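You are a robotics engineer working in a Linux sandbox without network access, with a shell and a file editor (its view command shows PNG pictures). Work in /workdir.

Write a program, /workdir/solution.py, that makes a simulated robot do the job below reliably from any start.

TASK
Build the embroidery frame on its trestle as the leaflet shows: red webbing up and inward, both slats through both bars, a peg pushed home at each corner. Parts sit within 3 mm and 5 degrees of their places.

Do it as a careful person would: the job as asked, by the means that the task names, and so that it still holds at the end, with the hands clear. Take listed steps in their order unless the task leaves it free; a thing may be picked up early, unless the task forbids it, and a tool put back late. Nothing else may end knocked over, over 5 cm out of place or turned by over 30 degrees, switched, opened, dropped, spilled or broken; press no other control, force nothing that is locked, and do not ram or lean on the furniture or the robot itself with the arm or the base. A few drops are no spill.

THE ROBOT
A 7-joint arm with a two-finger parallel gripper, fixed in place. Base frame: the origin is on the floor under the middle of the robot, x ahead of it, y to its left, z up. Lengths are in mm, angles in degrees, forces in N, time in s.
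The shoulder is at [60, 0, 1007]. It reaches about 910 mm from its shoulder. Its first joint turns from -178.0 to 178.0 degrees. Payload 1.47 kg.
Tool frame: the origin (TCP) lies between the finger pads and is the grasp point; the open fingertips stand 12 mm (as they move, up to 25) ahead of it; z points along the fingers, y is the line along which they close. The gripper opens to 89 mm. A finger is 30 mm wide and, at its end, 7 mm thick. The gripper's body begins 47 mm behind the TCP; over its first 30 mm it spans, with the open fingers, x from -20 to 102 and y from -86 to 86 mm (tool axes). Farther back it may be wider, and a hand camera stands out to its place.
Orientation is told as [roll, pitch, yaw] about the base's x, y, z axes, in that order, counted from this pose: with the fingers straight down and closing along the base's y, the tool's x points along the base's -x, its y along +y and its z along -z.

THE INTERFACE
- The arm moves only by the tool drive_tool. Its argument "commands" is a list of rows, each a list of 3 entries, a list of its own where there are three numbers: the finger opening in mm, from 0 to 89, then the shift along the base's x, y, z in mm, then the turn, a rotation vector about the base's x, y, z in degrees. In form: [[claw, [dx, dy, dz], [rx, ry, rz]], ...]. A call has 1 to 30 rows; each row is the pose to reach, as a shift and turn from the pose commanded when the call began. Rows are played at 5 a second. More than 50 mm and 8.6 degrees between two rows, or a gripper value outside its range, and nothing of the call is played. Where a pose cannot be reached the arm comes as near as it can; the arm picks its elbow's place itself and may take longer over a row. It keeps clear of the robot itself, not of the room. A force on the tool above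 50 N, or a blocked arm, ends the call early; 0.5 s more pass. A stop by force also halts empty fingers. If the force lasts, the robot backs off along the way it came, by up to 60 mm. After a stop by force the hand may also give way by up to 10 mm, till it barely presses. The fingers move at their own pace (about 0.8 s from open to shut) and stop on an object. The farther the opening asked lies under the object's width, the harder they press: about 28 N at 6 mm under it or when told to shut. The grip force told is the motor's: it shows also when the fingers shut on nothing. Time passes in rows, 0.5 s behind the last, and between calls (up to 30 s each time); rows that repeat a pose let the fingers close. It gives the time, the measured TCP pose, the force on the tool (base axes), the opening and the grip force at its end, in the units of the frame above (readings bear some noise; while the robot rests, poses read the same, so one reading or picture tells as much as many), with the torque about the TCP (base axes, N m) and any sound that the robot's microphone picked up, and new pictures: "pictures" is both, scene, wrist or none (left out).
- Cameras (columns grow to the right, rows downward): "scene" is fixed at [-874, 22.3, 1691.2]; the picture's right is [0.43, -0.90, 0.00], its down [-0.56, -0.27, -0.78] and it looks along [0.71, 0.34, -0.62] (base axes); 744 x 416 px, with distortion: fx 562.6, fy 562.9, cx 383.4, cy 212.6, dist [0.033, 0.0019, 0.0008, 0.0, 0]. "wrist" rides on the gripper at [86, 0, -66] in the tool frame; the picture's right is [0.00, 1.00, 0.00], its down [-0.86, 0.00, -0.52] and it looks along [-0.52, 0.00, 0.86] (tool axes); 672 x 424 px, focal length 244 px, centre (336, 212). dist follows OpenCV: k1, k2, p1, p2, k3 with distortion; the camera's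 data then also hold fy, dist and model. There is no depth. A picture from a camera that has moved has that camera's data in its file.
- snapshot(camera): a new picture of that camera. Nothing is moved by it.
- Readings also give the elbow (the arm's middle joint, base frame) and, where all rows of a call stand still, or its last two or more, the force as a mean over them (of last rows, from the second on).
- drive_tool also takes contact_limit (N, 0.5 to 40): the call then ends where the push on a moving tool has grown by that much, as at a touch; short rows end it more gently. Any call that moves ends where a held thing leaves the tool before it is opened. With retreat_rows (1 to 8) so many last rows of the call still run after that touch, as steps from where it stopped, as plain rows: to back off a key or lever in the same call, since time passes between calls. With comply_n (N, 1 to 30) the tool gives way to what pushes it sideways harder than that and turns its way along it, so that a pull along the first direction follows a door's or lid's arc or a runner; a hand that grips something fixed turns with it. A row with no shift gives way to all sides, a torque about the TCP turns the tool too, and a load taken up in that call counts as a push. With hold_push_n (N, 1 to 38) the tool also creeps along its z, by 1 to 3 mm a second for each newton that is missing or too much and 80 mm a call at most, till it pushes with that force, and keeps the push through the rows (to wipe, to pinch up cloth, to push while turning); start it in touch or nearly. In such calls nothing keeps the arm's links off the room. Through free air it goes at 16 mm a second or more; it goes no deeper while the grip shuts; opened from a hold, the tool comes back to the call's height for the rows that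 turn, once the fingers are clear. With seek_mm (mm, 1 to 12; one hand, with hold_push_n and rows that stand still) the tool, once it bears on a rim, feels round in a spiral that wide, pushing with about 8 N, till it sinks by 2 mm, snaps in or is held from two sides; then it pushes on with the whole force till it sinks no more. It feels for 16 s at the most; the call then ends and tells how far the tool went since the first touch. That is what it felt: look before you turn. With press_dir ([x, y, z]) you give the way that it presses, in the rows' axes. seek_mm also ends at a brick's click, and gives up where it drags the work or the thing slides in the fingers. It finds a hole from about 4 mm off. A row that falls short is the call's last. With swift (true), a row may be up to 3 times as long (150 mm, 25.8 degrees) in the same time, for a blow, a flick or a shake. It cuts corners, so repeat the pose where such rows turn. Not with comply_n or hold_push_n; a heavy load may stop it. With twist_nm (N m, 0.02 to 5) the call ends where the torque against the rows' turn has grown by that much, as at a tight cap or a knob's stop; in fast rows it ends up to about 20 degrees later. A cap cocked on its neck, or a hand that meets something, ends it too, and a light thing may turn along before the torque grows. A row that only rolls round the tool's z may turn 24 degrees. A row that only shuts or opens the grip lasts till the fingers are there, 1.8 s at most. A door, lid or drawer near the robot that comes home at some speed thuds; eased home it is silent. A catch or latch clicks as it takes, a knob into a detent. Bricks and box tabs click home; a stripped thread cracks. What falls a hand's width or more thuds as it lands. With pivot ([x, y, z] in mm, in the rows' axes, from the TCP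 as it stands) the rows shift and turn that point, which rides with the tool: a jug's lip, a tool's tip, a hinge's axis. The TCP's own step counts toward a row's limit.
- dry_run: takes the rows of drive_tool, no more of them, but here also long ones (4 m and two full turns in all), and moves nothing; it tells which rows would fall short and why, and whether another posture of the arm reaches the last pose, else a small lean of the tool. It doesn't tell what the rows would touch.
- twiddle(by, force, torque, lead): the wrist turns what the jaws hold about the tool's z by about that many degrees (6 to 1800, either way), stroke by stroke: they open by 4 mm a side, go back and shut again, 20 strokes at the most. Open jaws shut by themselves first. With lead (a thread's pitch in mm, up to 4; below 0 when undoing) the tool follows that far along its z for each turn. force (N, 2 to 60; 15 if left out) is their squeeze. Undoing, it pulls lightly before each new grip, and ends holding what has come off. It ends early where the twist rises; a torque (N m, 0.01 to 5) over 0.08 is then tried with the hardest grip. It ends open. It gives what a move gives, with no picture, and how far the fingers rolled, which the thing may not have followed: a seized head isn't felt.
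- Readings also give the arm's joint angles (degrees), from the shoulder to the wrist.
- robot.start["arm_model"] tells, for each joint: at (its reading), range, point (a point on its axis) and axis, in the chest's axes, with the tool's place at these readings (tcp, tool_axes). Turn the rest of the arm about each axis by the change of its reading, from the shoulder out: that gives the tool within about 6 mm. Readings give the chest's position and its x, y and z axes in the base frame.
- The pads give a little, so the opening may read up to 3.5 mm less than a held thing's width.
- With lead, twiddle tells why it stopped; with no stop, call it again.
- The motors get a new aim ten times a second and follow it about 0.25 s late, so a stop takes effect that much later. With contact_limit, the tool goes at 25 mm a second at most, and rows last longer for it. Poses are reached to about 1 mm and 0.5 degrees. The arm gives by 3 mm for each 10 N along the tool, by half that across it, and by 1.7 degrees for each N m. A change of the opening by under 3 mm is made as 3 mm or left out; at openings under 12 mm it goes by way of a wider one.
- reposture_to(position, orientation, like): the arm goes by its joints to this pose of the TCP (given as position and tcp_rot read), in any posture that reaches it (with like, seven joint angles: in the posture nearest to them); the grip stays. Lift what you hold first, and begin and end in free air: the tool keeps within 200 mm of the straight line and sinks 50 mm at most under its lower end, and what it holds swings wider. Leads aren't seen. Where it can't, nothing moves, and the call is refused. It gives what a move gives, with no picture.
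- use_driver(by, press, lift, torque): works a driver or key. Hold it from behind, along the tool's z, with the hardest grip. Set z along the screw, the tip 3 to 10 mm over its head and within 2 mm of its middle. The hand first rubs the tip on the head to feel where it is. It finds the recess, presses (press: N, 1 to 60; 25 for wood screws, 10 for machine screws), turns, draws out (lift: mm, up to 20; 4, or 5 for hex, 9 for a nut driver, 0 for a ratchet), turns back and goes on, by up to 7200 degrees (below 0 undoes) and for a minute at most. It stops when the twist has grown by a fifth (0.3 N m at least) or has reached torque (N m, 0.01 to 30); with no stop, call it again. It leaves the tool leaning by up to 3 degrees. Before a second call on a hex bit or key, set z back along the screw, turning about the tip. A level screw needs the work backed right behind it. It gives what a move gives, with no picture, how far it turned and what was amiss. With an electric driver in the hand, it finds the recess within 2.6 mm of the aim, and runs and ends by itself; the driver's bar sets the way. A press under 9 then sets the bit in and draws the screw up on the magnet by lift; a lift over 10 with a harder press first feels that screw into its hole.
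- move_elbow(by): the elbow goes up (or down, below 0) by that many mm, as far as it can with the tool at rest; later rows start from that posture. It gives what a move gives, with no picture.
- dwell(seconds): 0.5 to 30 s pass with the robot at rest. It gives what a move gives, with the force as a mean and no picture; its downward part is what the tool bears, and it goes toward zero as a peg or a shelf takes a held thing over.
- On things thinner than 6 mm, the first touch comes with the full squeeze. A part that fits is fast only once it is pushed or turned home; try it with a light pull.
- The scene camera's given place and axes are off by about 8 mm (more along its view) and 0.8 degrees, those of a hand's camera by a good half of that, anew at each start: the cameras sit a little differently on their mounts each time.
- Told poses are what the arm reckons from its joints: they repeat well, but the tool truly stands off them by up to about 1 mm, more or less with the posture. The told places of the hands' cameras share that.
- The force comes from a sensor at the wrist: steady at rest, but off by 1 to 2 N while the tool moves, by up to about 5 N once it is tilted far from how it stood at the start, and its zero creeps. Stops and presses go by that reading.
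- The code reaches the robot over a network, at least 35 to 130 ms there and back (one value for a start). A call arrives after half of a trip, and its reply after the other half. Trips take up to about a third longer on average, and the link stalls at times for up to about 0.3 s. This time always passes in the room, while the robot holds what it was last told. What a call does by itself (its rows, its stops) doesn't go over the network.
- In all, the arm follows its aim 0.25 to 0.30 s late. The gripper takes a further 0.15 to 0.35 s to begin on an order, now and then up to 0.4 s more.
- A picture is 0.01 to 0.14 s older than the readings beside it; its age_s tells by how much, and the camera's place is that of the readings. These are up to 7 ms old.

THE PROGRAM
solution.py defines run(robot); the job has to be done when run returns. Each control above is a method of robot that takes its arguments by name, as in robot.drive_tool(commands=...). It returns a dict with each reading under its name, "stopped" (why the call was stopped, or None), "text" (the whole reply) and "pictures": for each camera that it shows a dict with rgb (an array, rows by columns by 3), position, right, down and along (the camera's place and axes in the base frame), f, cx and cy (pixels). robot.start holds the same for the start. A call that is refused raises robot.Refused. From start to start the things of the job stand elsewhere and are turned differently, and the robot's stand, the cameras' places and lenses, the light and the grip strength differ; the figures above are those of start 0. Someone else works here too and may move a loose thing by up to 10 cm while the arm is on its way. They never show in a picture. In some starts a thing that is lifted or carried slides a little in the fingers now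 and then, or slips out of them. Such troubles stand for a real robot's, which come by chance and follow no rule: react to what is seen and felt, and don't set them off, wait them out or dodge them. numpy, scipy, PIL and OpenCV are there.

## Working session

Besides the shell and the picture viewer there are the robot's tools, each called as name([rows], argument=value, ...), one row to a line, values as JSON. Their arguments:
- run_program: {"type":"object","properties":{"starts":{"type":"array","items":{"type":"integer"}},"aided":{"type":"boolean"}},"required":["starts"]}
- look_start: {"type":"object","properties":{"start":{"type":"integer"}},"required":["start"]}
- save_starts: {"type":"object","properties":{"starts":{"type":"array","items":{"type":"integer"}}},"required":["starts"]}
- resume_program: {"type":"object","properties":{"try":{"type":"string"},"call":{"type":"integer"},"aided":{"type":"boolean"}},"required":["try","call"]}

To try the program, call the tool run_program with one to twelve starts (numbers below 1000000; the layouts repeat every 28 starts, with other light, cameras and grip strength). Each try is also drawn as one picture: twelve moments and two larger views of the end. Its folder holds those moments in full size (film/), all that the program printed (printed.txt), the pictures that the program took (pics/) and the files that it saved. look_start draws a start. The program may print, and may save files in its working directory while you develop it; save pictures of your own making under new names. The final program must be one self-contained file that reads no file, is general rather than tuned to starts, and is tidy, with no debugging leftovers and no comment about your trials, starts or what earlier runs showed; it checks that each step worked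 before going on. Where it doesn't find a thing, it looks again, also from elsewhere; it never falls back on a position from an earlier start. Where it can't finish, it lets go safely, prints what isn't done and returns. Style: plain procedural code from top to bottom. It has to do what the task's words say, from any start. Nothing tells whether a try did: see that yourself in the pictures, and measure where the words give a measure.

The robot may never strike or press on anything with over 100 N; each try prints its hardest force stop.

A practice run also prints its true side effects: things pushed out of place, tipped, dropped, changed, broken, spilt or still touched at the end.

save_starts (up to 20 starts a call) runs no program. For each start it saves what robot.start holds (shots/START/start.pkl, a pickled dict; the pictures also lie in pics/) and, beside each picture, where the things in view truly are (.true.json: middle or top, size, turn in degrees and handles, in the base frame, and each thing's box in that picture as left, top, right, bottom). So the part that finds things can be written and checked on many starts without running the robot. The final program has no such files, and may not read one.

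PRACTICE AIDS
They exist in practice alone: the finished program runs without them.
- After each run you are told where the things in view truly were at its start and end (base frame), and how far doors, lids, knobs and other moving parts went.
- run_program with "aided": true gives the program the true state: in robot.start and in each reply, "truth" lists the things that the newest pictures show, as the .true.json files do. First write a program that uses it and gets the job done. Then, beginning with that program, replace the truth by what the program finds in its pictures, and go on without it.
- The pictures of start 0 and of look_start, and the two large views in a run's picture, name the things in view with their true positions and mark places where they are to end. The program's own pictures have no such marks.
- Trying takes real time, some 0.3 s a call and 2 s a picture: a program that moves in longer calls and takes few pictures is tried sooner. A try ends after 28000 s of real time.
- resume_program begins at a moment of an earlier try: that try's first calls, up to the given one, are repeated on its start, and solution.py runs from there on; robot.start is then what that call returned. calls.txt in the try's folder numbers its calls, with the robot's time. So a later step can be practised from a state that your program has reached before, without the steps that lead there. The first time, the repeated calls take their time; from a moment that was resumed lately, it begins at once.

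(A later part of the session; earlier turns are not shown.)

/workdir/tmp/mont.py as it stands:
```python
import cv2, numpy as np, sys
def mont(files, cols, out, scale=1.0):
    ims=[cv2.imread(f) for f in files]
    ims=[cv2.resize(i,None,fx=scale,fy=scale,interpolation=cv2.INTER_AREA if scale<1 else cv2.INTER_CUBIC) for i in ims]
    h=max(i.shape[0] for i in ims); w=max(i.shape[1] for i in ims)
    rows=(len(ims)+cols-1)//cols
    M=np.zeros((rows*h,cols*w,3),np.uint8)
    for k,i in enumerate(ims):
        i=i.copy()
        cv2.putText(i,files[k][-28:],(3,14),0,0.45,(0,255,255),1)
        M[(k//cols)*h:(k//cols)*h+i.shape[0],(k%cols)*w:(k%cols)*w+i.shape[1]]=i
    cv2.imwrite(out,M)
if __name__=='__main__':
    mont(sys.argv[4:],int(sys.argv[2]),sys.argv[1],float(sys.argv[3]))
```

```bash
cd /workdir; grep -v "^chest\|^elbow\|^ft_torque\|^finger\|^grasp" runs/004_start0/printed.txt | cut -c1-260; ls runs/004_start0/pics/*.png | tr '\n' ' ' | sed 's#runs/004_start0/pics/##g'; python3 tmp/mont.py tmp/m1.png 3 1 $(ls runs/004_start0/pics/*wrist.png | head -13|tail -12);python3 tmp/mont.py tmp/m2.png 3 1 $(ls runs/004_start0/pics/*wrist.png | tail -15)
```

```text
clock: 3.9
position: [-0.1, 520.3, 999.3]
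tcp_rot: [0.0, 31.2, -90.1]
ft_force: [-0.1, 0.1, 0.3]
joint angles: [93.9, -8.9, 3.3, 133.7, -8.1, 24.4, 13.9]
dict_keys(['stopped', 'text', 'taken', 'truth', 'pictures'])
[0, 560, 1100] -90 0 [  0.  520.5 999.1] None None None [ 9.710e+01 -8.800e+00  1.000e-01  1.336e+02 -8.900e+00  2.450e+01
  1.420e+01] 0.05 None
[-10, 560, 1020] -90 0 [-10.  520.5 919.1] [-10.0, 519.9, 918.8] [0.0, 31.2, -90.1] [90.7, -0.3, 6.0, 139.0, -19.0, 10.9, 24.6] [ 9.680e+01 -3.000e-01 -1.000e-01  1.388e+02 -1.840e+01  1.110e+01
  2.390e+01] 0.01 5.2
[-10, 640, 1020] -90 20 [-10.  568.3 938.7] [-10.4, 568.4, 938.9] [0.2, 11.2, -89.9] [90.3, 13.4, 7.8, 108.3, -4.7, 47.4, 10.6] [ 9.750e+01  1.330e+01 -1.000e-01  1.082e+02 -1.900e+00  4.740e+01
  8.700e+00] 0.0 6.7
[-10, 560, 1000] 180 20 [-81.7 560.  918.7] [-81.6, 560.4, 919.1] [-0.1, 11.1, 180.0] [110.8, 25.7, -3.4, 90.6, -9.9, 67.5, 111.9] [108.3  25.6  -0.3  90.6 -11.3  67.7 112.8] 0.0 9.9
clock: 11.0
position: [-26.2, 530.0, 933.7]
tcp_rot: [-0.1, 0.3, -179.8]
ft_force: [0.1, 0.3, 0.6]
joint angles: [101.6, 14.4, -2.5, 104.5, 0.4, 61.1, 98.9]
dict_keys(['stopped', 'text', 'taken', 'truth', 'pictures'])
[60, 530, 1000] 180 31 [-25.9 530.  933.9] None None None [ 9.920e+01  1.440e+01 -0.000e+00  1.044e+02 -1.000e-01  6.120e+01
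  9.930e+01] 0.0 None
clock: 15.5
position: [15.7, 530.3, 934.0]
tcp_rot: [0.2, 0.1, -0.1]
ft_force: [0.4, -0.1, 0.0]
joint angles: [91.6, 13.3, 3.5, 105.9, -0.8, 60.6, -84.6]
dict_keys(['stopped', 'text', 'taken', 'truth', 'pictures'])
[-70, 530, 1000] 0 31 [ 15.9 530.  933.9] None None None [ 9.470e+01  1.340e+01  0.000e+00  1.058e+02  1.000e-01  6.080e+01
 -8.530e+01] 0.0 None
[0, 400, 920] 0 31 [ 85.9 400.  853.9] [86.1, 399.6, 854.0] [0.2, 0.1, -0.1] [84.9, -3.2, 1.4, 141.0, 0.3, 41.9, -93.8] [ 8.630e+01 -3.000e+00  0.000e+00  1.407e+02  1.000e-01  4.220e+01
 -9.380e+01] 0.01 17.2
[50, 400, 900] 0 20 [121.7 400.  818.7] [122.3, 400.2, 818.7] [0.0, 11.0, 0.0] [79.9, 4.2, -2.9, 139.0, 17.0, 40.6, -116.3] [ 7.700e+01  4.100e+00  1.000e-01  1.391e+02  1.680e+01  4.050e+01
 -1.161e+02] 0.0 18.4
[90, 410, 900] -90 0 [ 90.  370.5 799.1] [90.5, 370.1, 798.8] [0.1, 31.2, -90.0] [86.0, 1.2, 3.8, 147.5, 157.6, -0.1, -157.8] [ 86.3   0.7  -7.6 171.1 -15.1 -23.1   4.3] 0.02 21.7
[-110, 410, 900] -90 0 [-110.   370.5  799.1] [9.7, 371.1, 799.5] [0.1, 31.2, -89.9] [176.1, 9.1, -71.5, 145.5, 169.9, -1.6, -152.9] [ 110.1    2.7    0.6  149.9 -100.4   10.7  118.4] 0.0 24.1
STOP clock: 24.9
position: [9.8, 370.8, 799.4]
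tcp_rot: [0.1, 31.2, -89.9]
ft_force: [0.7, -0.7, -0.1]
joint angles: [175.8, 8.9, -71.3, 145.5, 169.9, -1.6, -153.1]
joints allow a turn about the tool's z of: [330.0, -20.0]
stops so far: 1
stopped in row 1: the arm was blocked (arm near the robot's body); the commanded pose is now the measured one
[-110, 680, 900] -90 0 [-110.   640.5  799.1] [9.8, 370.8, 799.4] [0.1, 31.2, -89.9] [175.8, 8.9, -71.3, 145.5, 169.9, -1.6, -153.1] [108.6  36.4  -5.8 107.1 -33.    7.7  46.6] 0.01 24.9
[90, 680, 900] -90 0 [ 90.  640.5 799.1] [90.2, 640.5, 798.7] [0.0, 31.1, -90.0] [63.5, 52.7, 44.8, 83.4, 115.7, -34.7, -136.2] [ 86.   33.2   2.2 115.3   7.8   0.4 -10.3] 0.04 27.2
[90, 720, 900] -90 25 [ 90.  641.5 825.2] [89.9, 638.8, 815.9] [0.0, 15.6, -90.1] [73.4, 81.3, 80.9, 33.7, 97.9, -77.3, -162.8] [87.2 37.6  0.  89.4  0.4 46.9 -3. ] 0.03 28.6
[90, 720, 1000] -90 25 [ 90.  641.5 925.2] [89.7, 637.4, 837.9] [0.0, 15.6, -90.1] [75.5, 80.9, 85.8, 29.0, 94.1, -80.8, -165.2] [87.2 31.   0.  82.9  0.3 59.9 -2.9] 0.0 29.5
[-230, 540, 1000] -90 0 [-230.   500.5  899.1] [-230.3, 496.1, 811.2] [0.0, 40.7, -90.0] [86.7, 67.8, 70.4, 108.0, 65.0, -76.2, -68.6] [123.7  12.4  -1.6 122.3 -41.9  23.9  67.8] 0.01 32.5
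STOP clock: 34.2
position: [-266.7, 451.0, 771.6]
tcp_rot: [-5.5, 43.5, -94.9]
ft_force: [1.4, -1.0, 4.9]
joint angles: [95.0, 69.6, 63.4, 112.8, 58.2, -78.1, -50.7]
joints allow a turn about the tool's z of: [240.0, -140.0]
stops so far: 2, the hardest at 70 N
stopped in row 4: the force on the tool passed its limit at 70 N (the readings are from after the stop); the commanded pose is now the measured one
[-280, 440, 870] -90 0 [-280.   400.5  769.1] [-266.7, 451.0, 771.6] [-5.5, 43.5, -94.9] [95.0, 69.6, 63.4, 112.8, 58.2, -78.1, -50.7] [136.6  23.5  -4.7 127.1 -73.6  19.4 111.4] 0.0 34.2
[-280, 440, 870] -45 20 [-229.3  389.3  788.7] [-228.3, 388.3, 789.9] [0.0, 10.9, -44.7] [78.3, 66.4, 78.7, 106.9, 101.8, -65.7, -132.5] [126.3  15.1   0.3 135.2   4.9  18.7 -12.9] 0.0 36.6
[-280, 440, 1000] -45 20 [-229.3  389.3  918.7] [-228.1, 388.8, 919.5] [0.1, 10.9, -44.8] [77.2, 60.3, 90.8, 97.5, 112.6, -78.6, -140.2] [126.1  -0.8   0.  129.6   2.6  40.3 -10.8] 0.04 38.0
[190, 540, 1000] -90 0 [190.  500.5 899.1] [189.5, 500.1, 899.9] [0.7, 30.9, -89.3] [12.9, 61.0, 95.1, 116.9, 95.7, -58.7, -133.6] [ 76.8   1.3   0.4 139.2  36.2  11.1 -46.7] 0.01 41.7
[190, 440, 880] -90 0 [190.  400.5 779.1] [190.0, 405.8, 788.4] [-1.4, 32.1, -91.3] [-3.0, 66.0, 87.4, 147.6, 69.6, -51.4, -110.7] [  75.     9.6    2.1  143.6  119.7    7.3 -131.2] 0.02 43.4
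[100, 440, 880] 0 35 [190.3 440.  820. ] [190.7, 439.0, 820.2] [0.2, -4.2, 0.3] [44.7, 11.9, 30.0, 131.1, -16.0, 38.3, -93.6] [ 7.490e+01  1.050e+01 -1.000e-01  1.311e+02 -6.100e+00  3.760e+01
 -1.004e+02] 0.01 47.2
[100, 440, 1000] 0 35 [190.3 440.  940. ] [191.5, 439.5, 940.7] [0.2, -4.1, 0.2] [42.2, -1.6, 32.6, 123.3, -3.7, 56.7, -103.4] [  75.2   -1.1   -0.   123.1   -4.5   57.1 -102.4] 0.03 49.4
[380, 500, 1000] -90 0 [380.  460.5 899.1] [381.2, 460.0, 899.3] [0.3, 31.0, -89.7] [29.9, 10.8, 22.7, 125.3, 37.4, 24.3, -70.5] [ 50.8  10.1   1.3 124.7  44.2  26.7 -74.8] 0.01 52.6
[430, 440, 860] -90 0 [430.  400.5 759.1] [431.6, 399.8, 759.2] [0.4, 31.0, -89.6] [19.2, 30.2, 27.0, 124.4, 54.0, 12.1, -101.3] [  40.2   27.7    5.   122.4   70.    20.7 -110.7] 0.0 54.3
[430, 460, 860] -90 25 [430.  381.5 785.2] [431.0, 381.1, 785.6] [0.4, 6.1, -89.7] [50.1, 24.5, -5.5, 118.4, 11.6, 33.2, -54.6] [ 44.5  24.4   0.4 118.4   7.7  33.1 -51.5] 0.0 55.9
[380, 430, 870] -40 15 [429.3 388.7 782.7] [430.2, 388.4, 783.9] [0.5, 16.1, -39.7] [32.8, 29.3, 9.2, 110.5, 16.7, 44.0, -111.7] [  40.6   29.2    0.9  110.    22.    45.5 -114.8] 0.0 58.2
[380, 430, 1050] -40 15 [429.3 388.7 962.7] [430.2, 387.5, 963.1] [0.5, 16.1, -39.7] [30.7, 14.6, 10.4, 100.3, 14.4, 68.2, -105.1] [  39.8   14.7    0.3   99.7   16.9   69.2 -106.4] 0.0 59.8
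[100, 420, 1100] -90 60 [ 100.   312.8 1083.8] [100.5, 312.0, 1084.8] [0.4, -28.8, -89.7] [47.1, -8.7, 34.8, 104.4, -0.2, 111.2, -10.2] [ 8.480e+01 -6.700e+00  1.000e-01  1.042e+02 -2.600e+00  1.113e+02
 -5.400e+00] 0.05 62.4
[-100, 420, 1100] -90 60 [-100.   312.8 1083.8] [-98.8, 312.2, 1084.4] [0.2, -28.9, -89.6] [57.1, -2.9, 51.2, 99.0, 11.1, 110.4, 18.6] [110.   -1.7  -0.2  99.1  10.  109.8  20.9] 0.0 64.3
{'stopped': None, 'text': 'would fall short: row 1, 2 (row 1: the arm is stretched; short by 202.0 mm and 0.0 degrees; another posture of the arm reaches the last pose)', 'would fall short': 'row 1, 2 (row 1: the arm is stretched; short by 202.0 mm and 0.0 deg
000_scene.png 000_wrist.png 002_wrist.png 003_wrist.png 005_wrist.png 006_wrist.png 009_wrist.png 011_wrist.png 012_wrist.png 014_wrist.png 015_wrist.png 016_wrist.png 018_wrist.png 019_wrist.png 020_wrist.png 021_wrist.png 023_wrist.png 024_wrist.png 025_wrist.png 027_wrist.png 028_wrist.png 030_wrist.png 031_wrist.png 033_wrist.png 034_wrist.png 036_wrist.png 037_wrist.png 038_wrist.png 040_wrist.png 041_wrist.png 042_wrist.png 
```

View /workdir/tmp/m1.png

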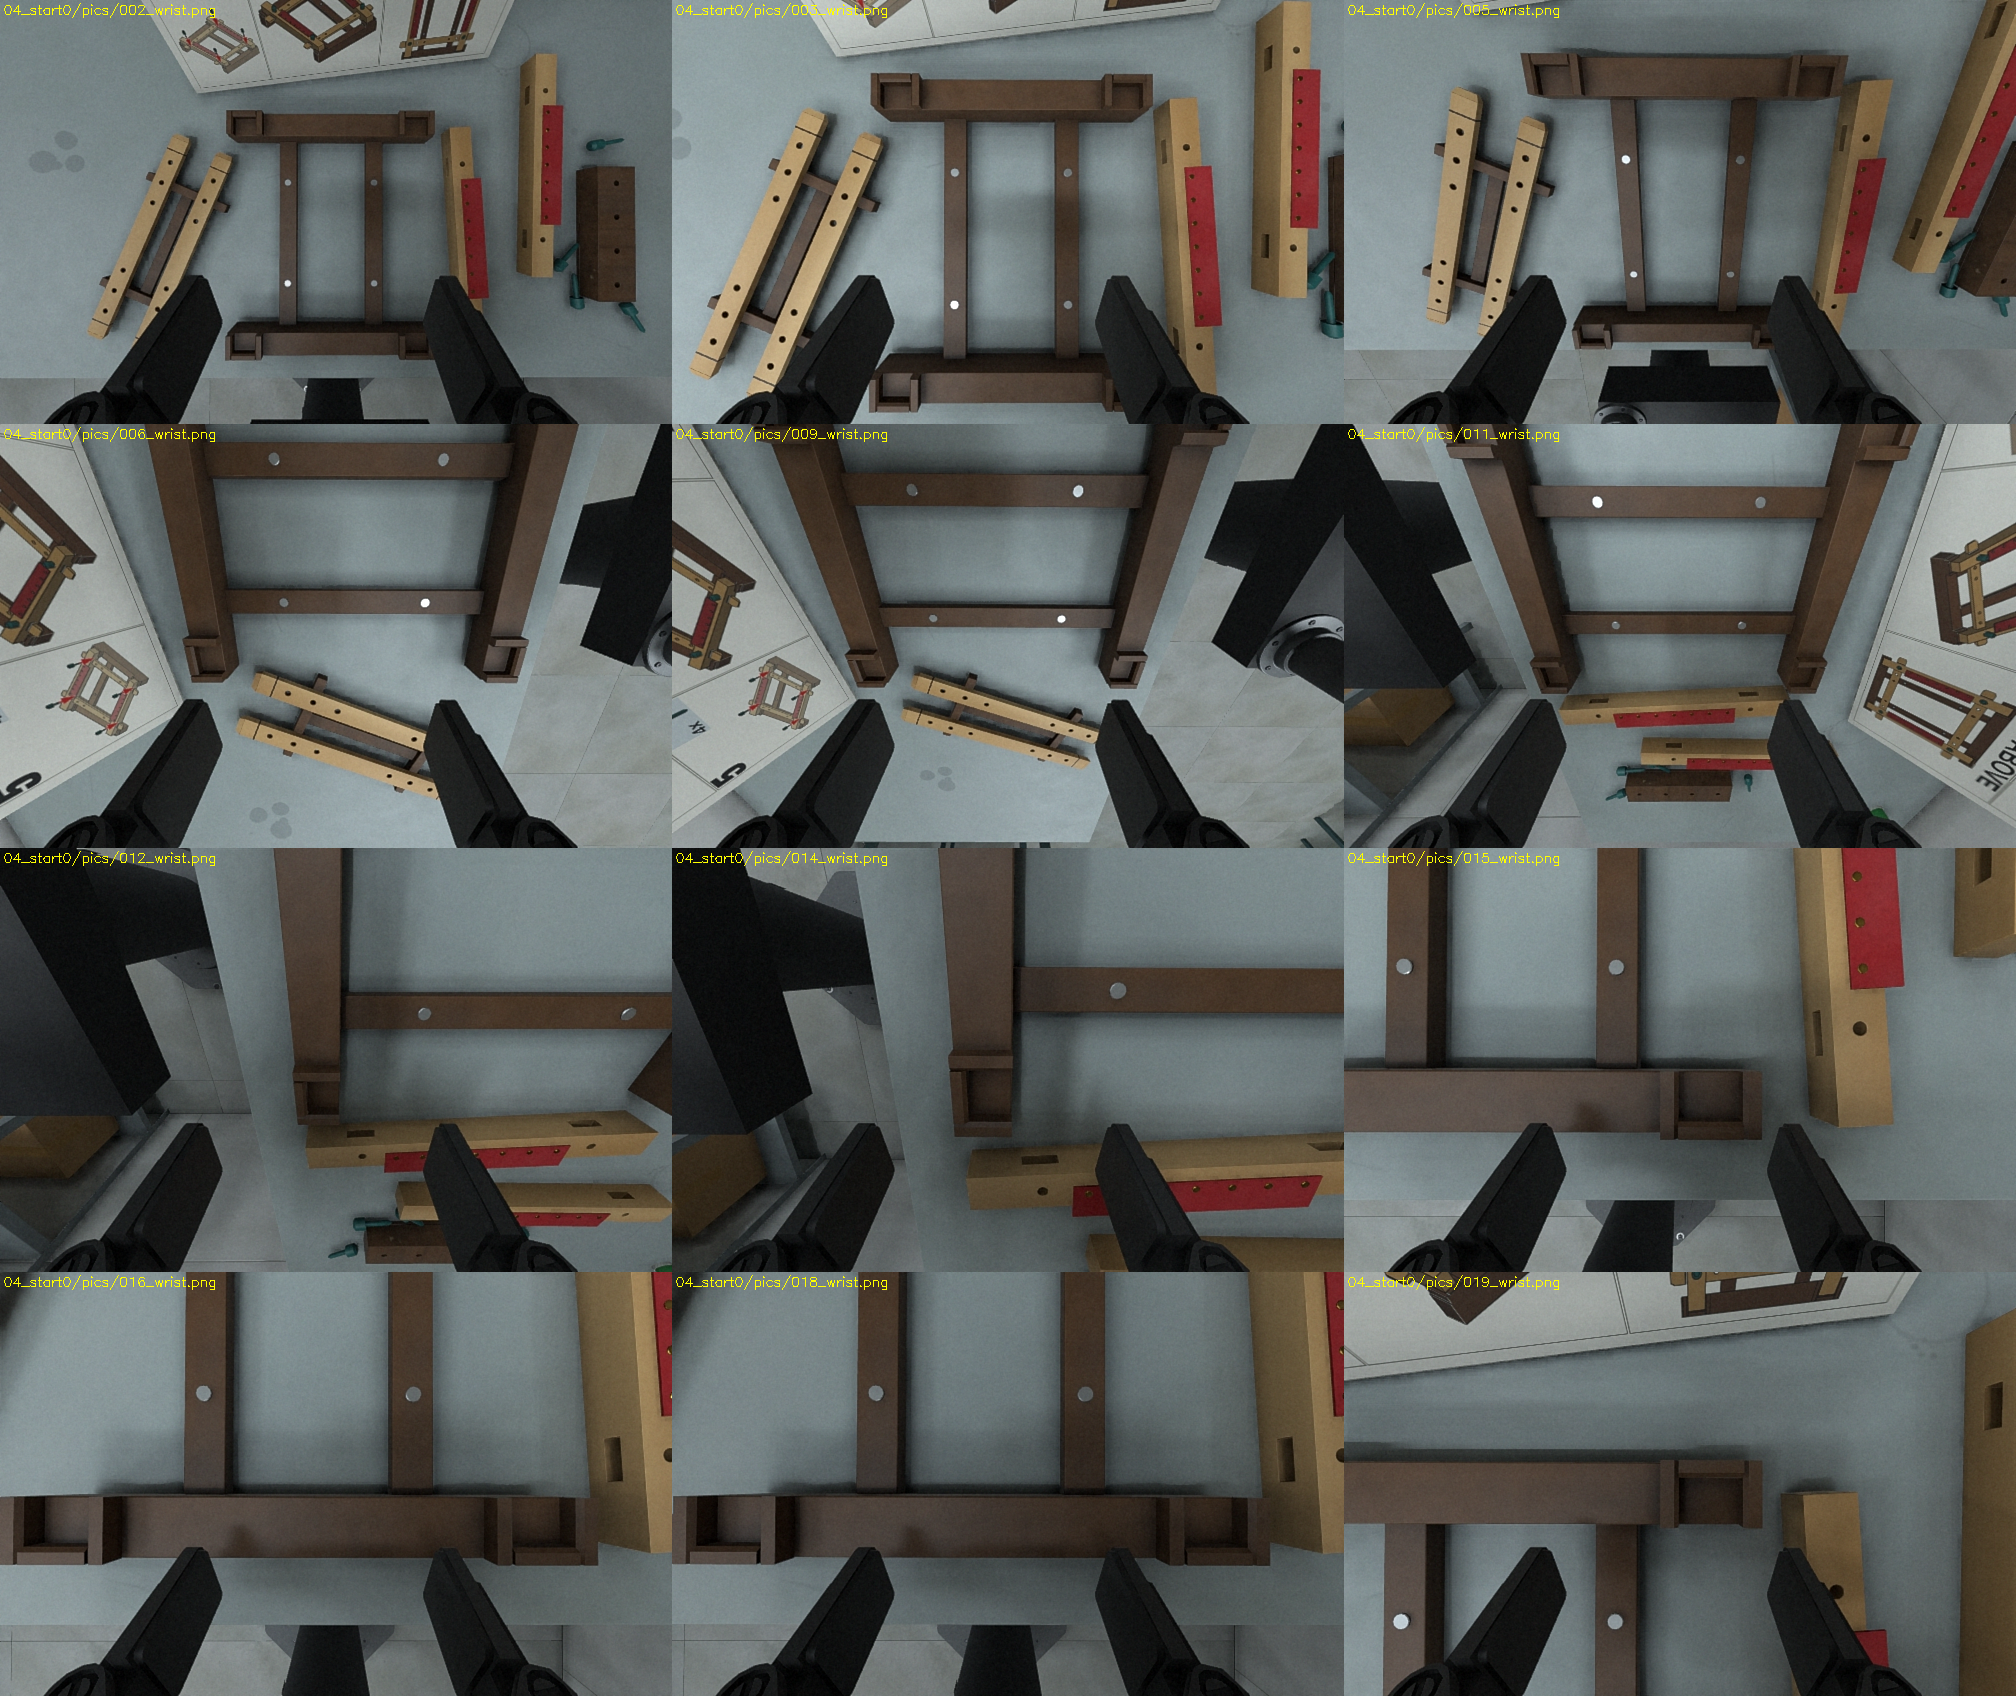

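```bash
cd /workdir; cat > tmp/ba.py <<'E'
import cv2, json, numpy as np, glob, pickle
from scipy.optimize import least_squares
from scipy.spatial.transform import Rotation as Rot
def load(f):
    j=json.load(open(f.replace('.png','.json'))); im=cv2.imread(f)
    R=np.array([j['right'],j['down'],j['along']]).T
    u,_,vt=np.linalg.svd(R)
    return dict(f=j['f'],cx=j['cx'],cy=j['cy'],R=u@vt,p=np.array(j['position']),im=im,name=f)
def cam(v,c):
    return v['p']+v['R']@c[:3], v['R']@Rot.from_rotvec(c[3:6],degrees=True).as_matrix()
def proj(v,c,P):
    p,R=cam(v,c); X=(np.atleast_2d(P)-p)@R
    f=v['f']*(1+(c[6] if len(c)>6 else 0))
    n=X[:,:2]/X[:,2:]
    if len(c)>7: n=n*(1+c[7]*(n**2).sum(1,keepdims=True))
    return n*f+[v['cx']-.5,v['cy']-.5]
def back(v,c,uv,z):
    p,R=cam(v,c); d=R@np.array([(uv[0]-v['cx']+.5)/v['f'],(uv[1]-v['cy']+.5)/v['f'],1]); return p+d*(z-p[2])/d[2]
def ortho(v,c,z,x0,x1,y0,y1,s):
    xs=np.arange(x0,x1,1/s); ys=np.arange(y1,y0,-1/s); X,Y=np.meshgrid(xs,ys)
    uv=proj(v,c,np.c_[X.ravel(),Y.ravel(),np.full(X.size,z)]).astype(np.float32)
    return cv2.remap(v['im'],uv[:,0].reshape(X.shape),uv[:,1].reshape(X.shape),cv2.INTER_CUBIC)
def disc(v,c,P,r,sign):
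    s=6; o=ortho(v,c,P[2],P[0]-2.2*r,P[0]+2.2*r,P[1]-2.2*r,P[1]+2.2*r,s).astype(float)
    g=o[...,0] if sign>0 else o[...,2]-o[...,0]*.6
    g=cv2.GaussianBlur(g,(0,0),2)*sign
    n=g.shape[0]; yy,xx=np.mgrid[:n,:g.shape[1]]
    hi=np.percentile(g,94); lo=np.median(g)
    if hi-lo<20: return None
    m=(g>(hi+lo)/2).astype(np.uint8)
    k,lab,st,ce=cv2.connectedComponentsWithStats(m)
    best=None
    for i in range(1,k):
        a=st[i,4]/(np.pi*(r*s)**2)
        if .6<a<1.6 and abs(st[i,2]/st[i,3]-1)<.2 and st[i,4]/(st[i,2]*st[i,3])>.7 and st[i,0]>0 and st[i,1]>0 and st[i,0]+st[i,2]<g.shape[1] and st[i,1]+st[i,3]<n: best=i
    if best is None: return None
    Q=np.array([P[0]-2.2*r+ce[best,0]/s,P[1]+2.2*r-ce[best,1]/s,P[2]])
    return proj(v,c,Q)[0],np.sqrt(st[best,4]/np.pi)/s
if __name__=='__main__':
    V=[load(f) for f in sorted(glob.glob('runs/003_start0/pics/*wrist.png'))+sorted(glob.glob('runs/004_start0/pics/*wrist.png'))[:15]]
    v=load('runs/004_start0/pics/003_wrist.png'); c=np.zeros(8)
    pts=[];kind=[]
    for uv in [(283,173),(396,173),(282,305),(396,305)]: pts.append(back(v,c,uv,752)); kind.append((4.5,1))
    for uv in [(128,144),(116,172),(103,201),(68,280),(55,309),(42,337),(186,168),(173,197),(160,226),(121,312),(109,338),(100,366)]: pts.append(back(v,c,uv,759)); kind.append((3.5,-1))
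    for uv in [(514,147),(624,50),(621,248)]: pts.append(back(v,c,uv,768)); kind.append((3.5,-1))
    pts=np.array(pts)
    for it in range(5):
        obs=[]
        for i,w in enumerate(V):
            for k,P in enumerate(pts):
                uv=proj(w,c,P)[0]; p,R=cam(w,c)
                if ((P-p)@R)[2]<20 or not(8<uv[0]<664 and 8<uv[1]<416): continue
                if (p[2]-P[2])/np.linalg.norm(p-P)<.6: continue
                d=disc(w,c,P,*kind[k])
                if d is not None: obs.append((i,k,d[0],d[1]))
        def res(x):
            return np.concatenate([proj(V[i],x[:8],x[8:].reshape(-1,3)[k])[0]-uv for i,k,uv,_ in obs]+[(x[8:]-pts.ravel())*1e-3])
        r=least_squares(res,np.r_[c,pts.ravel()],loss='soft_l1',f_scale=.5); c=r.x[:8]; pts=r.x[8:].reshape(-1,3)
        print(len(obs),c.round(3),np.sqrt(np.mean(r.fun[:2*len(obs)]**2)))
    for k,P in enumerate(pts): print(k,P.round(2),sum(o[1]==k for o in obs),np.round(np.median([o[3] for o in obs if o[1]==k]),2))
    e=r.fun[:2*len(obs)].reshape(-1,2)
    for i in range(len(V)):
        m=[o[0]==i for o in obs]
        if any(m): print(V[i]['name'][5:8],V[i]['name'][-13:-10],sum(m),e[m].mean(0).round(2),e[m].std(0).round(2))
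    pickle.dump((c,pts),open('tmp/cal0.pkl','wb'))
E
python3 tmp/ba.py
```

```text
44 [-3.961e+00 -2.267e+00  7.218e+00  5.490e-01  3.380e-01 -2.600e-02
  2.000e-03  2.000e-03] 0.046034746629856356
59 [ 1.938e+00 -2.795e+00  8.175e+00  4.190e-01  3.360e-01 -1.720e-01
  1.000e-03  3.000e-03] 0.1871675388852143
124 [ 5.093e+00 -2.557e+00  8.996e+00  4.150e-01  2.100e-01 -2.240e-01
 -2.000e-03 -0.000e+00] 0.22373255192445288
202 [ 5.229e+00 -2.597e+00  8.784e+00  4.050e-01  1.910e-01 -2.400e-01
 -1.000e-03  1.000e-03] 0.265326508612377
202 [ 5.228e+00 -2.596e+00  8.780e+00  4.050e-01  1.910e-01 -2.400e-01
 -1.000e-03  1.000e-03] 0.26532174330910113
0 [-60.61 606.54 753.88] 15 4.35
1 [ 59.42 606.62 753.83] 20 4.52
2 [-60.44 466.63 753.61] 17 4.37
3 [ 59.57 466.7  753.49] 22 4.39
4 [-220.02  633.28  759.81] 10 3.38
5 [-231.88  605.74  759.76] 11 3.32
6 [-243.68  578.16  759.68] 11 3.34
7 [-283.05  486.33  759.51] 10 3.34
8 [-311.16  456.91  759.  ] 0 nan
9 [-325.12  426.95  759.  ] 0 nan
10 [-161.21  608.09  759.79] 9 3.36
11 [-173.01  580.52  759.76] 10 3.33
12 [-184.86  552.96  759.63] 11 3.39
13 [-224.22  461.11  759.52] 11 3.32
14 [-236.06  433.54  759.37] 9 3.33
15 [-247.92  405.93  759.11] 6 3.4
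16 [175.25 629.95 768.6 ] 13 3.43
17 [287.62 728.96 768.52] 5 3.48
18 [282.67 529.1  768.05] 12 3.45
003 000 1 [-0.31  0.05] [0. 0.]
003 002 16 [ 0.04 -0.19] [0.07 0.12]
003 007 1 [-0.12  0.33] [0. 0.]
003 009 13 [-0.02  0.02] [0.15 0.09]
003 010 14 [0.21 0.16] [0.07 0.07]
003 011 14 [-0.5   0.57] [0.16 0.21]
003 013 11 [ 0.15 -0.44] [0.08 0.14]
003 014 14 [ 0.07 -0.05] [0.06 0.08]
003 015 6 [-0.19 -0.25] [0.18 0.11]
003 017 4 [0.33 0.13] [0.27 0.18]
003 018 1 [0.18 0.2 ] [0. 0.]
003 019 4 [-0.27 -0.19] [0.27 0.09]
003 020 4 [0.15 0.07] [0.14 0.13]
003 022 1 [0.18 0.02] [0. 0.]
003 023 5 [0.15 0.31] [0.1 0.1]
004 000 1 [-0.31  0.05] [0. 0.]
004 002 15 [ 0.12 -0.12] [0.09 0.12]
004 003 16 [-0.19  0.08] [0.19 0.07]
004 005 15 [0.17 0.15] [0.12 0.1 ]
004 006 12 [ 0.21 -0.13] [0.14 0.11]
004 009 12 [-0.17  0.06] [0.08 0.05]
004 011 5 [0.2  0.14] [0.07 0.09]
004 012 2 [-0.5  -0.05] [0.14 0.06]
004 014 1 [ 0.14 -0.11] [0. 0.]
004 015 2 [-0.02  0.37] [0.19 0.26]
004 016 2 [-0.24 -0.24] [0.13 0.04]
004 018 2 [-0.47 -0.96] [0.18 0.08]
004 019 2 [ 0.04 -0.12] [0.19 0.01]
004 020 3 [-0.53  0.02] [0.26 0.07]
004 021 3 [ 0.07 -0.16] [0.17 0.09]
numpy/_core/fromnumeric.py:3860: RuntimeWarning: Mean of empty slice.
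  return _methods._mean(a, axis=axis, dtype=dtype,
numpy/_core/_methods.py:144: RuntimeWarning: invalid value encountered in scalar divide
  ret = ret.dtype.type(ret / rcount)
```

```bash
cd /workdir
cat > tmp/z.py <<'E'
import sys; sys.path.insert(0,'tmp')
from ba import *
def crop(f,x0,y0,x1,y1,s,gain=2):
    im=cv2.imread(f)[y0:y1,x0:x1]
    im=cv2.resize(im,None,fx=s,fy=s,interpolation=cv2.INTER_CUBIC)
    im=cv2.convertScaleAbs(im,alpha=gain)
    for x in range((x0+9)//10*10,x1,10):
        X=int((x-x0+.5)*s); cv2.line(im,(X,0),(X,8),(0,255,255),1); 
        if x%20==0: cv2.putText(im,str(x),(X-12,20),0,.4,(0,255,255))
    for y in range((y0+9)//10*10,y1,10):
        Y=int((y-y0+.5)*s); cv2.line(im,(0,Y),(8,Y),(0,255,255),1)
        if y%20==0: cv2.putText(im,str(y),(10,Y+4),0,.4,(0,255,255))
    return im
def grid(ims,cols,out):
    h=max(i.shape[0] for i in ims); w=max(i.shape[1] for i in ims); rows=(len(ims)+cols-1)//cols
    M=np.zeros((rows*h,cols*w,3),np.uint8)
    for k,i in enumerate(ims): M[(k//cols)*h:(k//cols)*h+i.shape[0],(k%cols)*w:(k%cols)*w+i.shape[1]]=i
    cv2.imwrite(out,M)
if __name__=='__main__':
    p='runs/004_start0/pics/%03d_wrist.png'
    grid([crop(p%15,300,205,440,305,5,2.5),crop(p%16,465,210,605,310,5,2.5),crop(p%14,250,195,390,295,5,2.5),crop(p%12,250,200,390,300,5,2.5),crop(p%19,300,170,440,270,5,2.5),crop(p%6,160,190,300,290,5,2.5)],2,'tmp/a.png')
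E
python3 tmp/z.py
```

```text
(no output)
```

View /workdir/tmp/a.png

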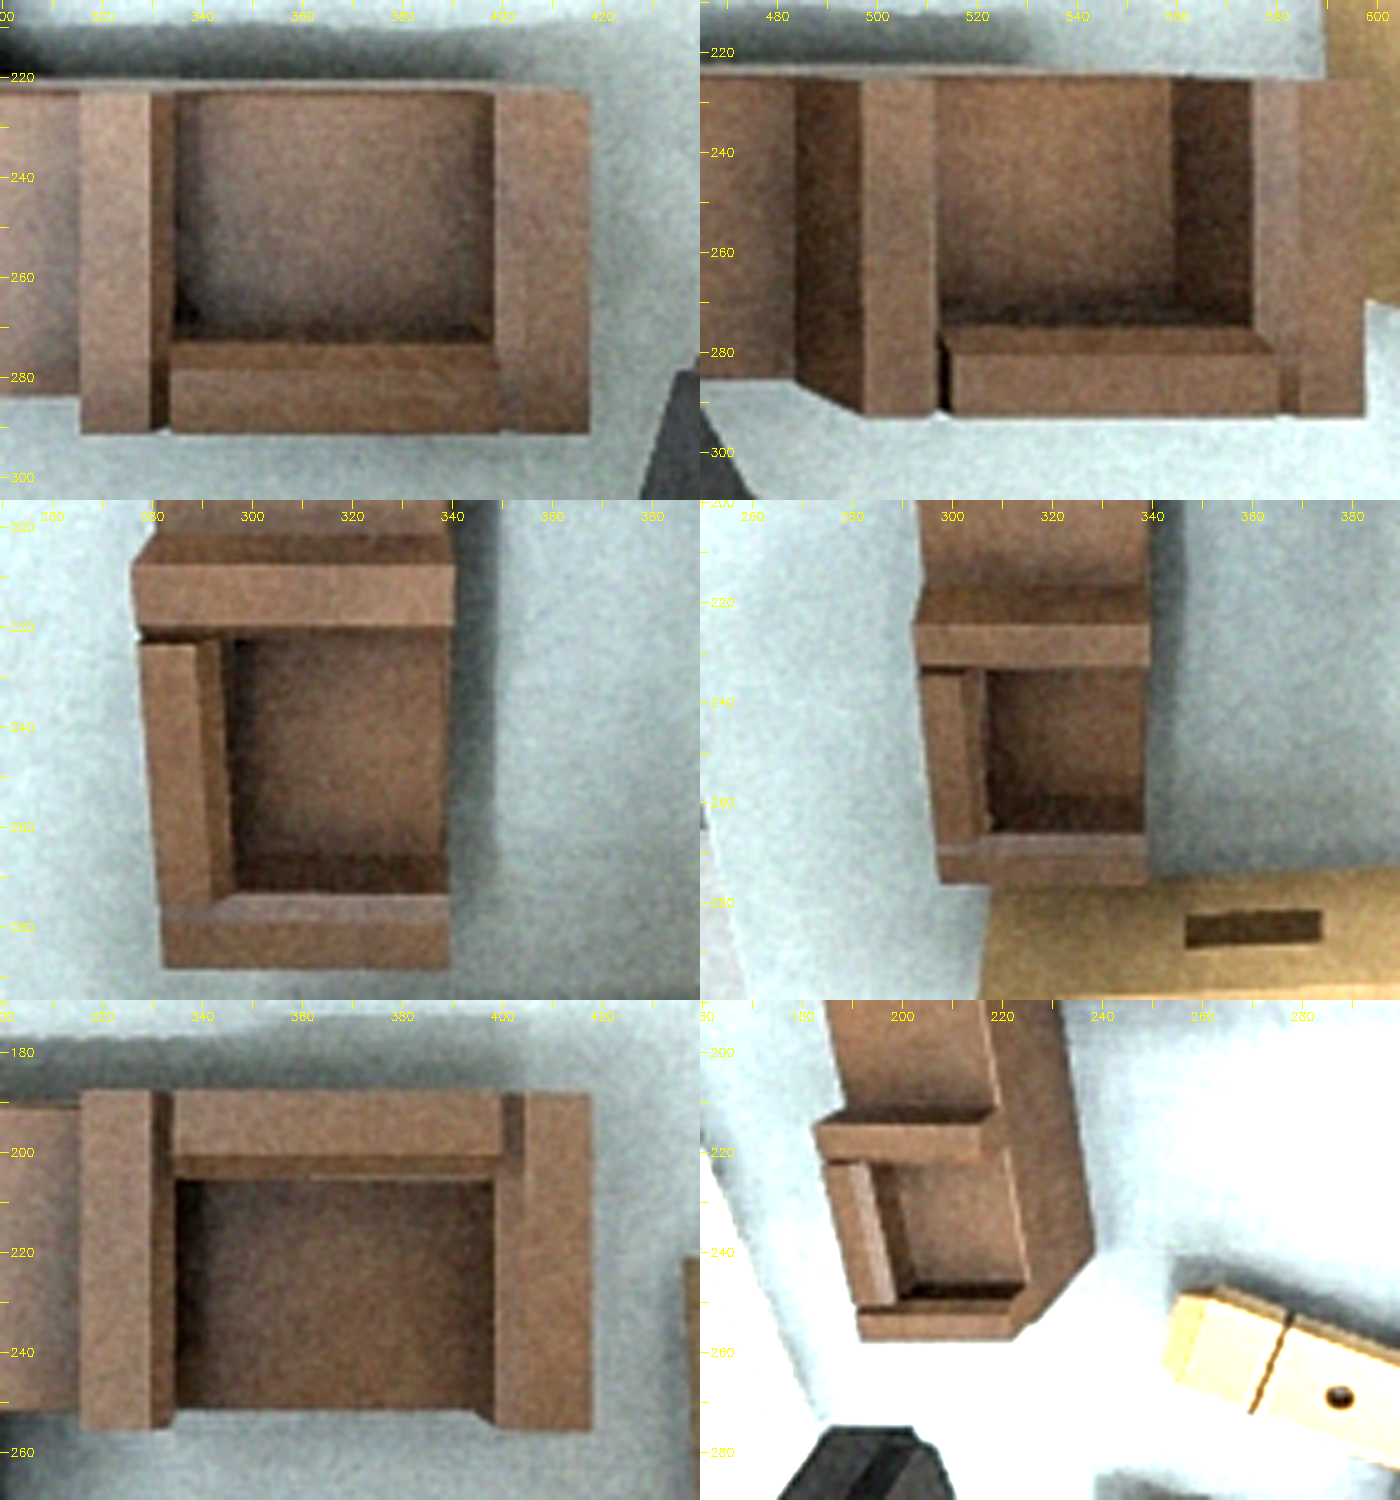

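View /workdir/tmp/m2.png

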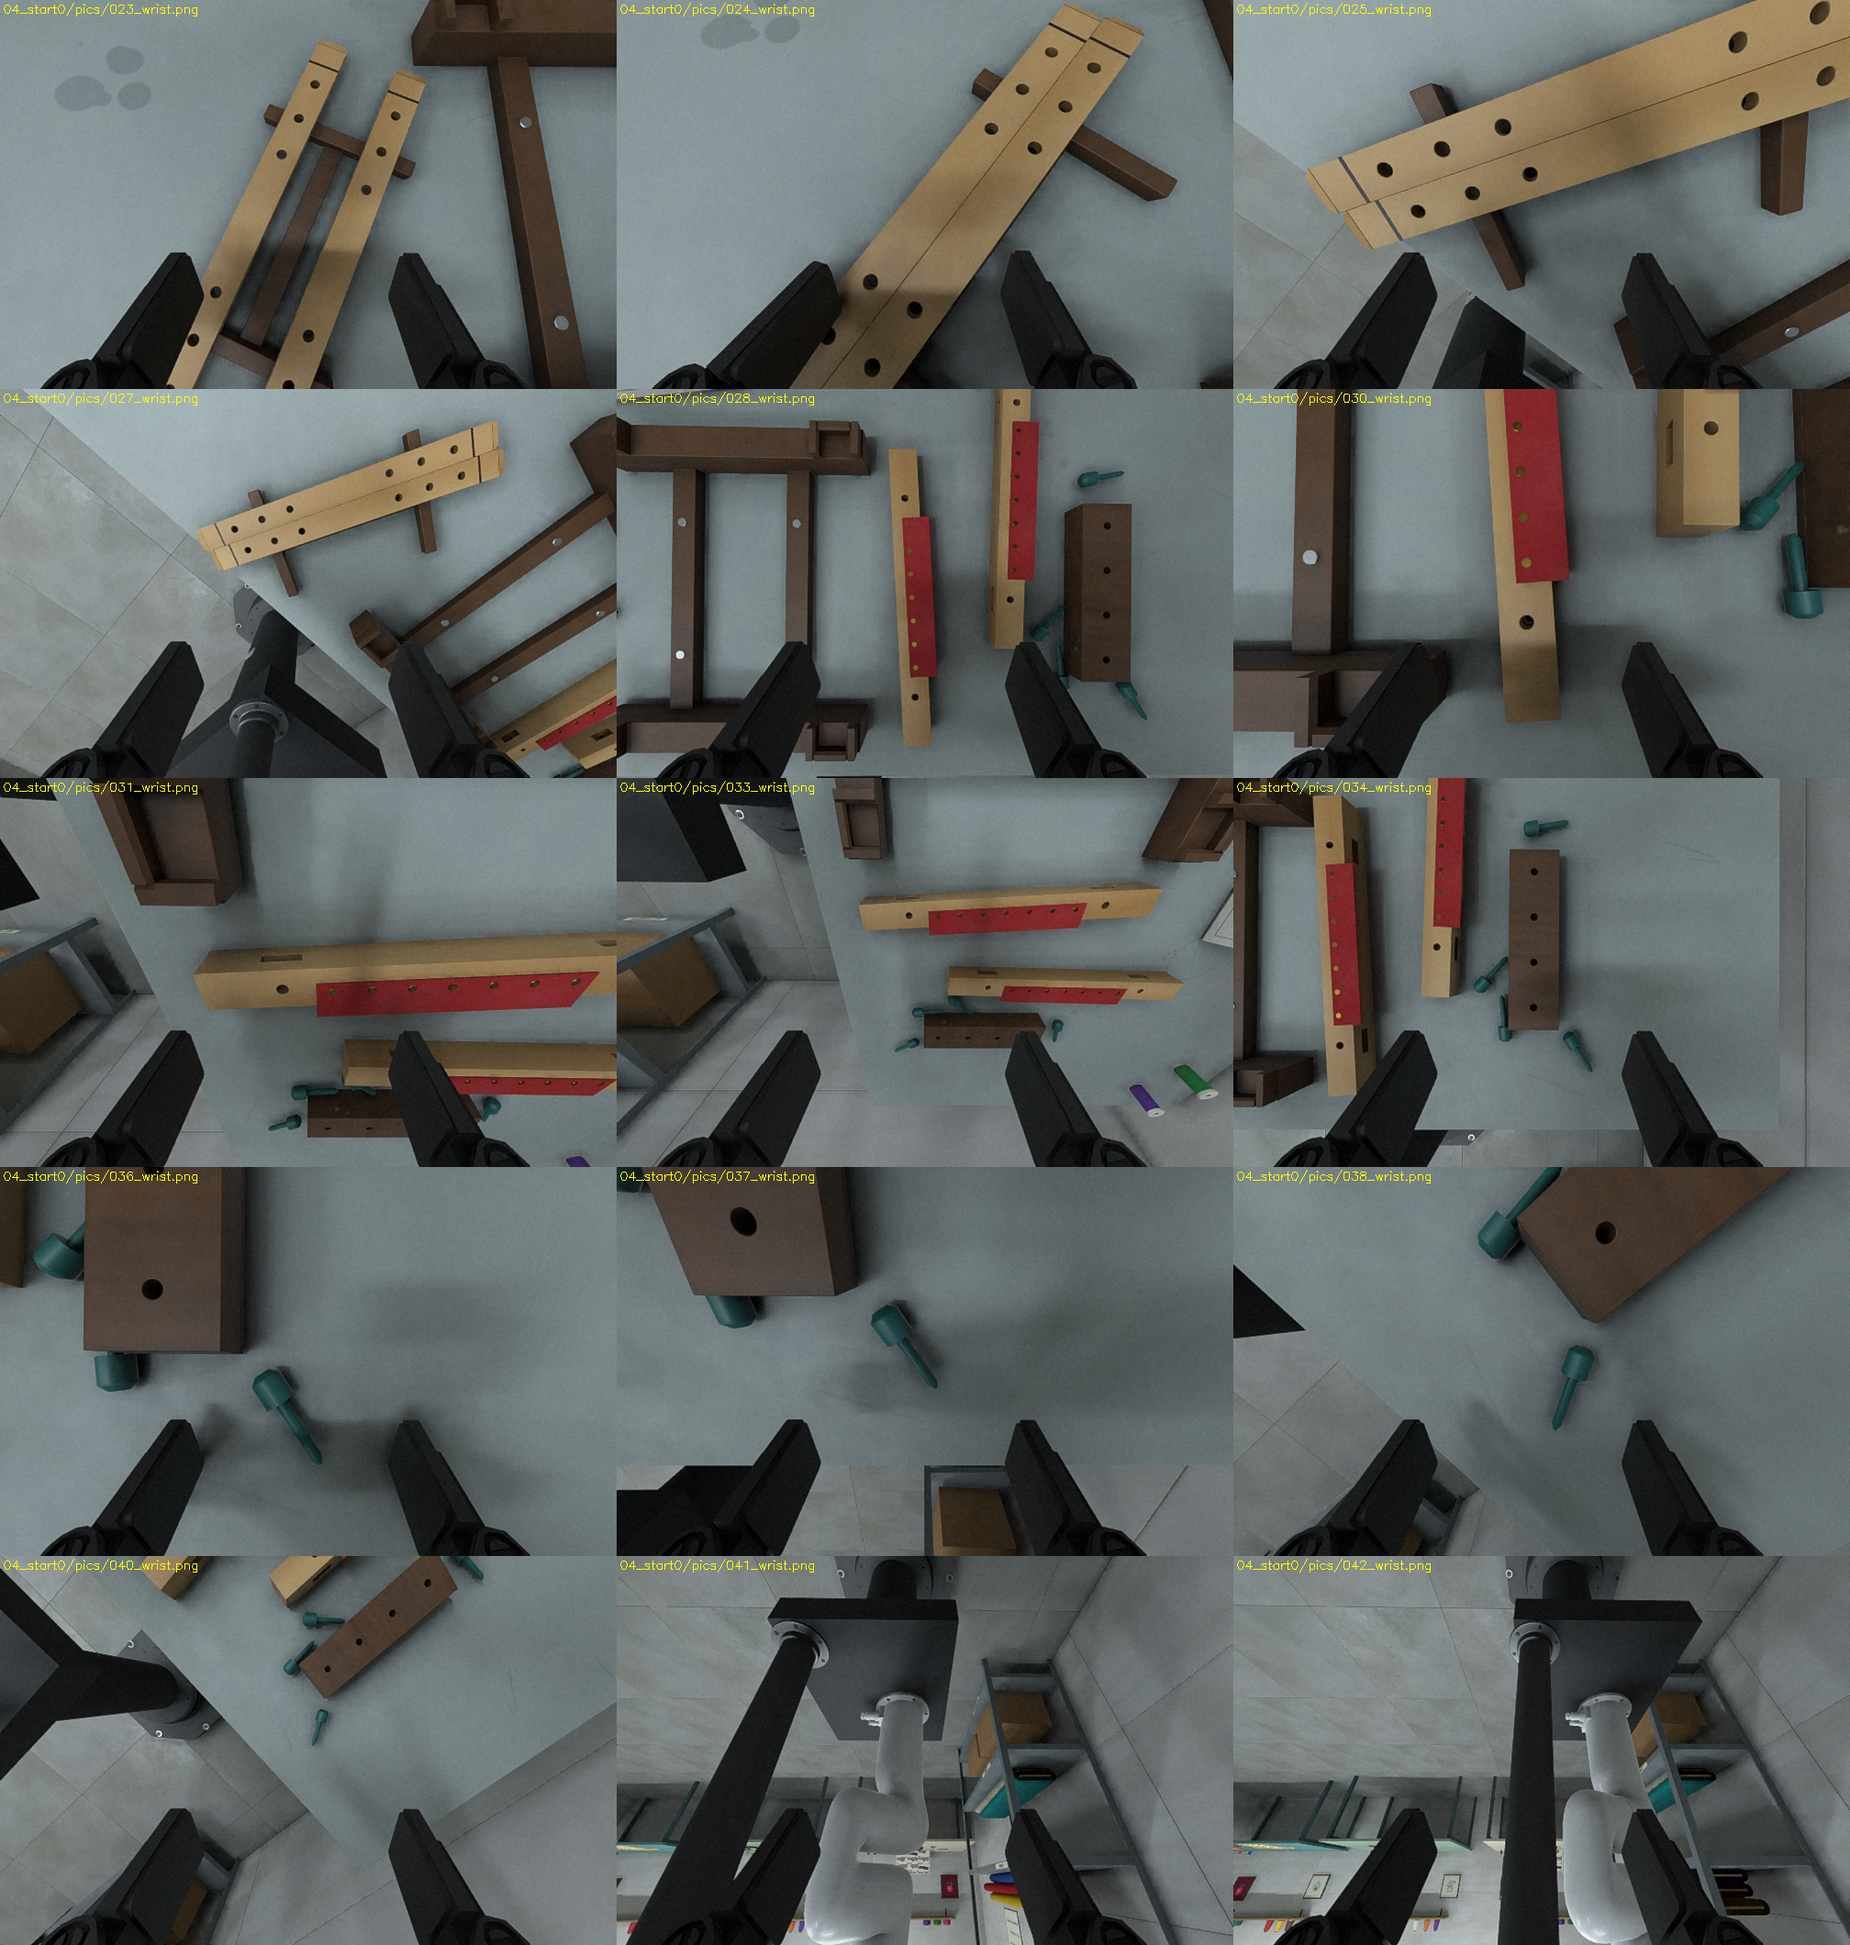

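```bash
cd /workdir; cat > tmp/t1.py <<'E'
import sys; sys.path.insert(0,'tmp')
from z import *
c,pts=pickle.load(open('tmp/cal0.pkl','rb'))
p='runs/004_start0/pics/%03d_wrist.png'
O={15:(300,205,0,0),16:(465,210,700,0),14:(250,195,0,500),12:(250,200,700,500)}
def tri(name,obs):
    A=np.zeros((3,3));b=np.zeros(3);L=[]
    for k,X,Y in obs:
        v=load(p%k); o=O[k]; uv=(o[0]+(X-o[2])/5-.5,o[1]+(Y-o[3])/5-.5)
        q,R=cam(v,c); d=back(v,c,uv,700)-q; d/=np.linalg.norm(d); M=np.eye(3)-np.outer(d,d); A+=M;b+=M@q; L.append((M,q))
    P=np.linalg.solve(A,b); print(name,(P-[-.5,536.6,740.6]).round(2),[round(np.linalg.norm(M@(P-q)),2) for M,q in L])
tri('innerwall top outer-near',[(15,80,433),(16,864,417),(14,132,566),(12,915,624)])
tri('innerwall top outer-far',[(15,80,93),(16,862,78),(14,454,564),(12,1149,623)])
tri('innerwall top inner-near',[(15,151,433),(16,936,417),(14,140,626),(12,916,665)])
tri('innerwall foot near',[(15,80,396),(16,795,380),(14,156,535),(12,925,588)])
tri('outerwall top near',[(15,590,433),(16,1365,417),(14,162,968),(12,941,884)])
tri('outerwall top far',[(15,590,93),(16,1366,82),(14,450,968),(12,1146,884)])
tri('outerwall chamfer bottom far',[(15,495,93),(16,1253,82),(14,447,894),(12,1143,834)])
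tri('outerwall chamfer top far',[(16,1299,82),(14,449,920),(12,1145,853)])
tri('endwall chamf bottom',[(15,174,342),(16,942,326),(14,219,640),(12,985,670)])
tri('endwall chamf top',[(15,171,366),(16,957,354),(14,196,646),(12,962,672)])
tri('floor far outer',[(16,1172,76),(14,445,855),(12,1141,795)])
grid([crop(p%30,440,20,520,100,8,1.5),crop(p%31,270,170,350,250,8,1.5),crop(p%16,580,140,660,220,8,1.5),crop(p%25,60,150,180,290,5,1.3),crop(p%36,260,200,380,330,5,2.5),crop(p%38,330,180,430,300,5,2.5)],3,'tmp/a.png')
E
python3 tmp/t1.py
```

```text
innerwall top outer-near [  87.87 -157.72   43.64] [np.float64(0.12), np.float64(0.23), np.float64(0.07), np.float64(0.4)]
innerwall top outer-far [  87.74 -127.84   43.56] [np.float64(0.06), np.float64(0.19), np.float64(0.15), np.float64(0.09)]
innerwall top inner-near [  94.09 -157.74   43.7 ] [np.float64(0.12), np.float64(0.28), np.float64(0.32), np.float64(0.1)]
innerwall foot near [  87.33 -157.16   35.23] [np.float64(0.19), np.float64(0.27), np.float64(0.18), np.float64(0.22)]
outerwall top near [ 132.96 -157.86   43.46] [np.float64(0.12), np.float64(0.07), np.float64(0.37), np.float64(0.32)]
outerwall top far [ 132.86 -127.83   43.69] [np.float64(0.17), np.float64(0.23), np.float64(0.31), np.float64(0.06)]
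outerwall chamfer bottom far [ 125.09 -128.09   41.49] [np.float64(0.29), np.float64(0.06), np.float64(0.2), np.float64(0.24)]
outerwall chamfer top far [ 125.51 -128.     45.13] [np.float64(0.05), np.float64(0.02), np.float64(0.07)]
endwall chamf bottom [  96.04 -149.98   42.1 ] [np.float64(0.24), np.float64(0.25), np.float64(0.43), np.float64(0.83)]
endwall chamf top [  95.93 -152.18   43.39] [np.float64(0.19), np.float64(0.49), np.float64(0.2), np.float64(0.53)]
floor far outer [ 125.65 -128.21   32.82] [np.float64(0.24), np.float64(0.06), np.float64(0.23)]
```

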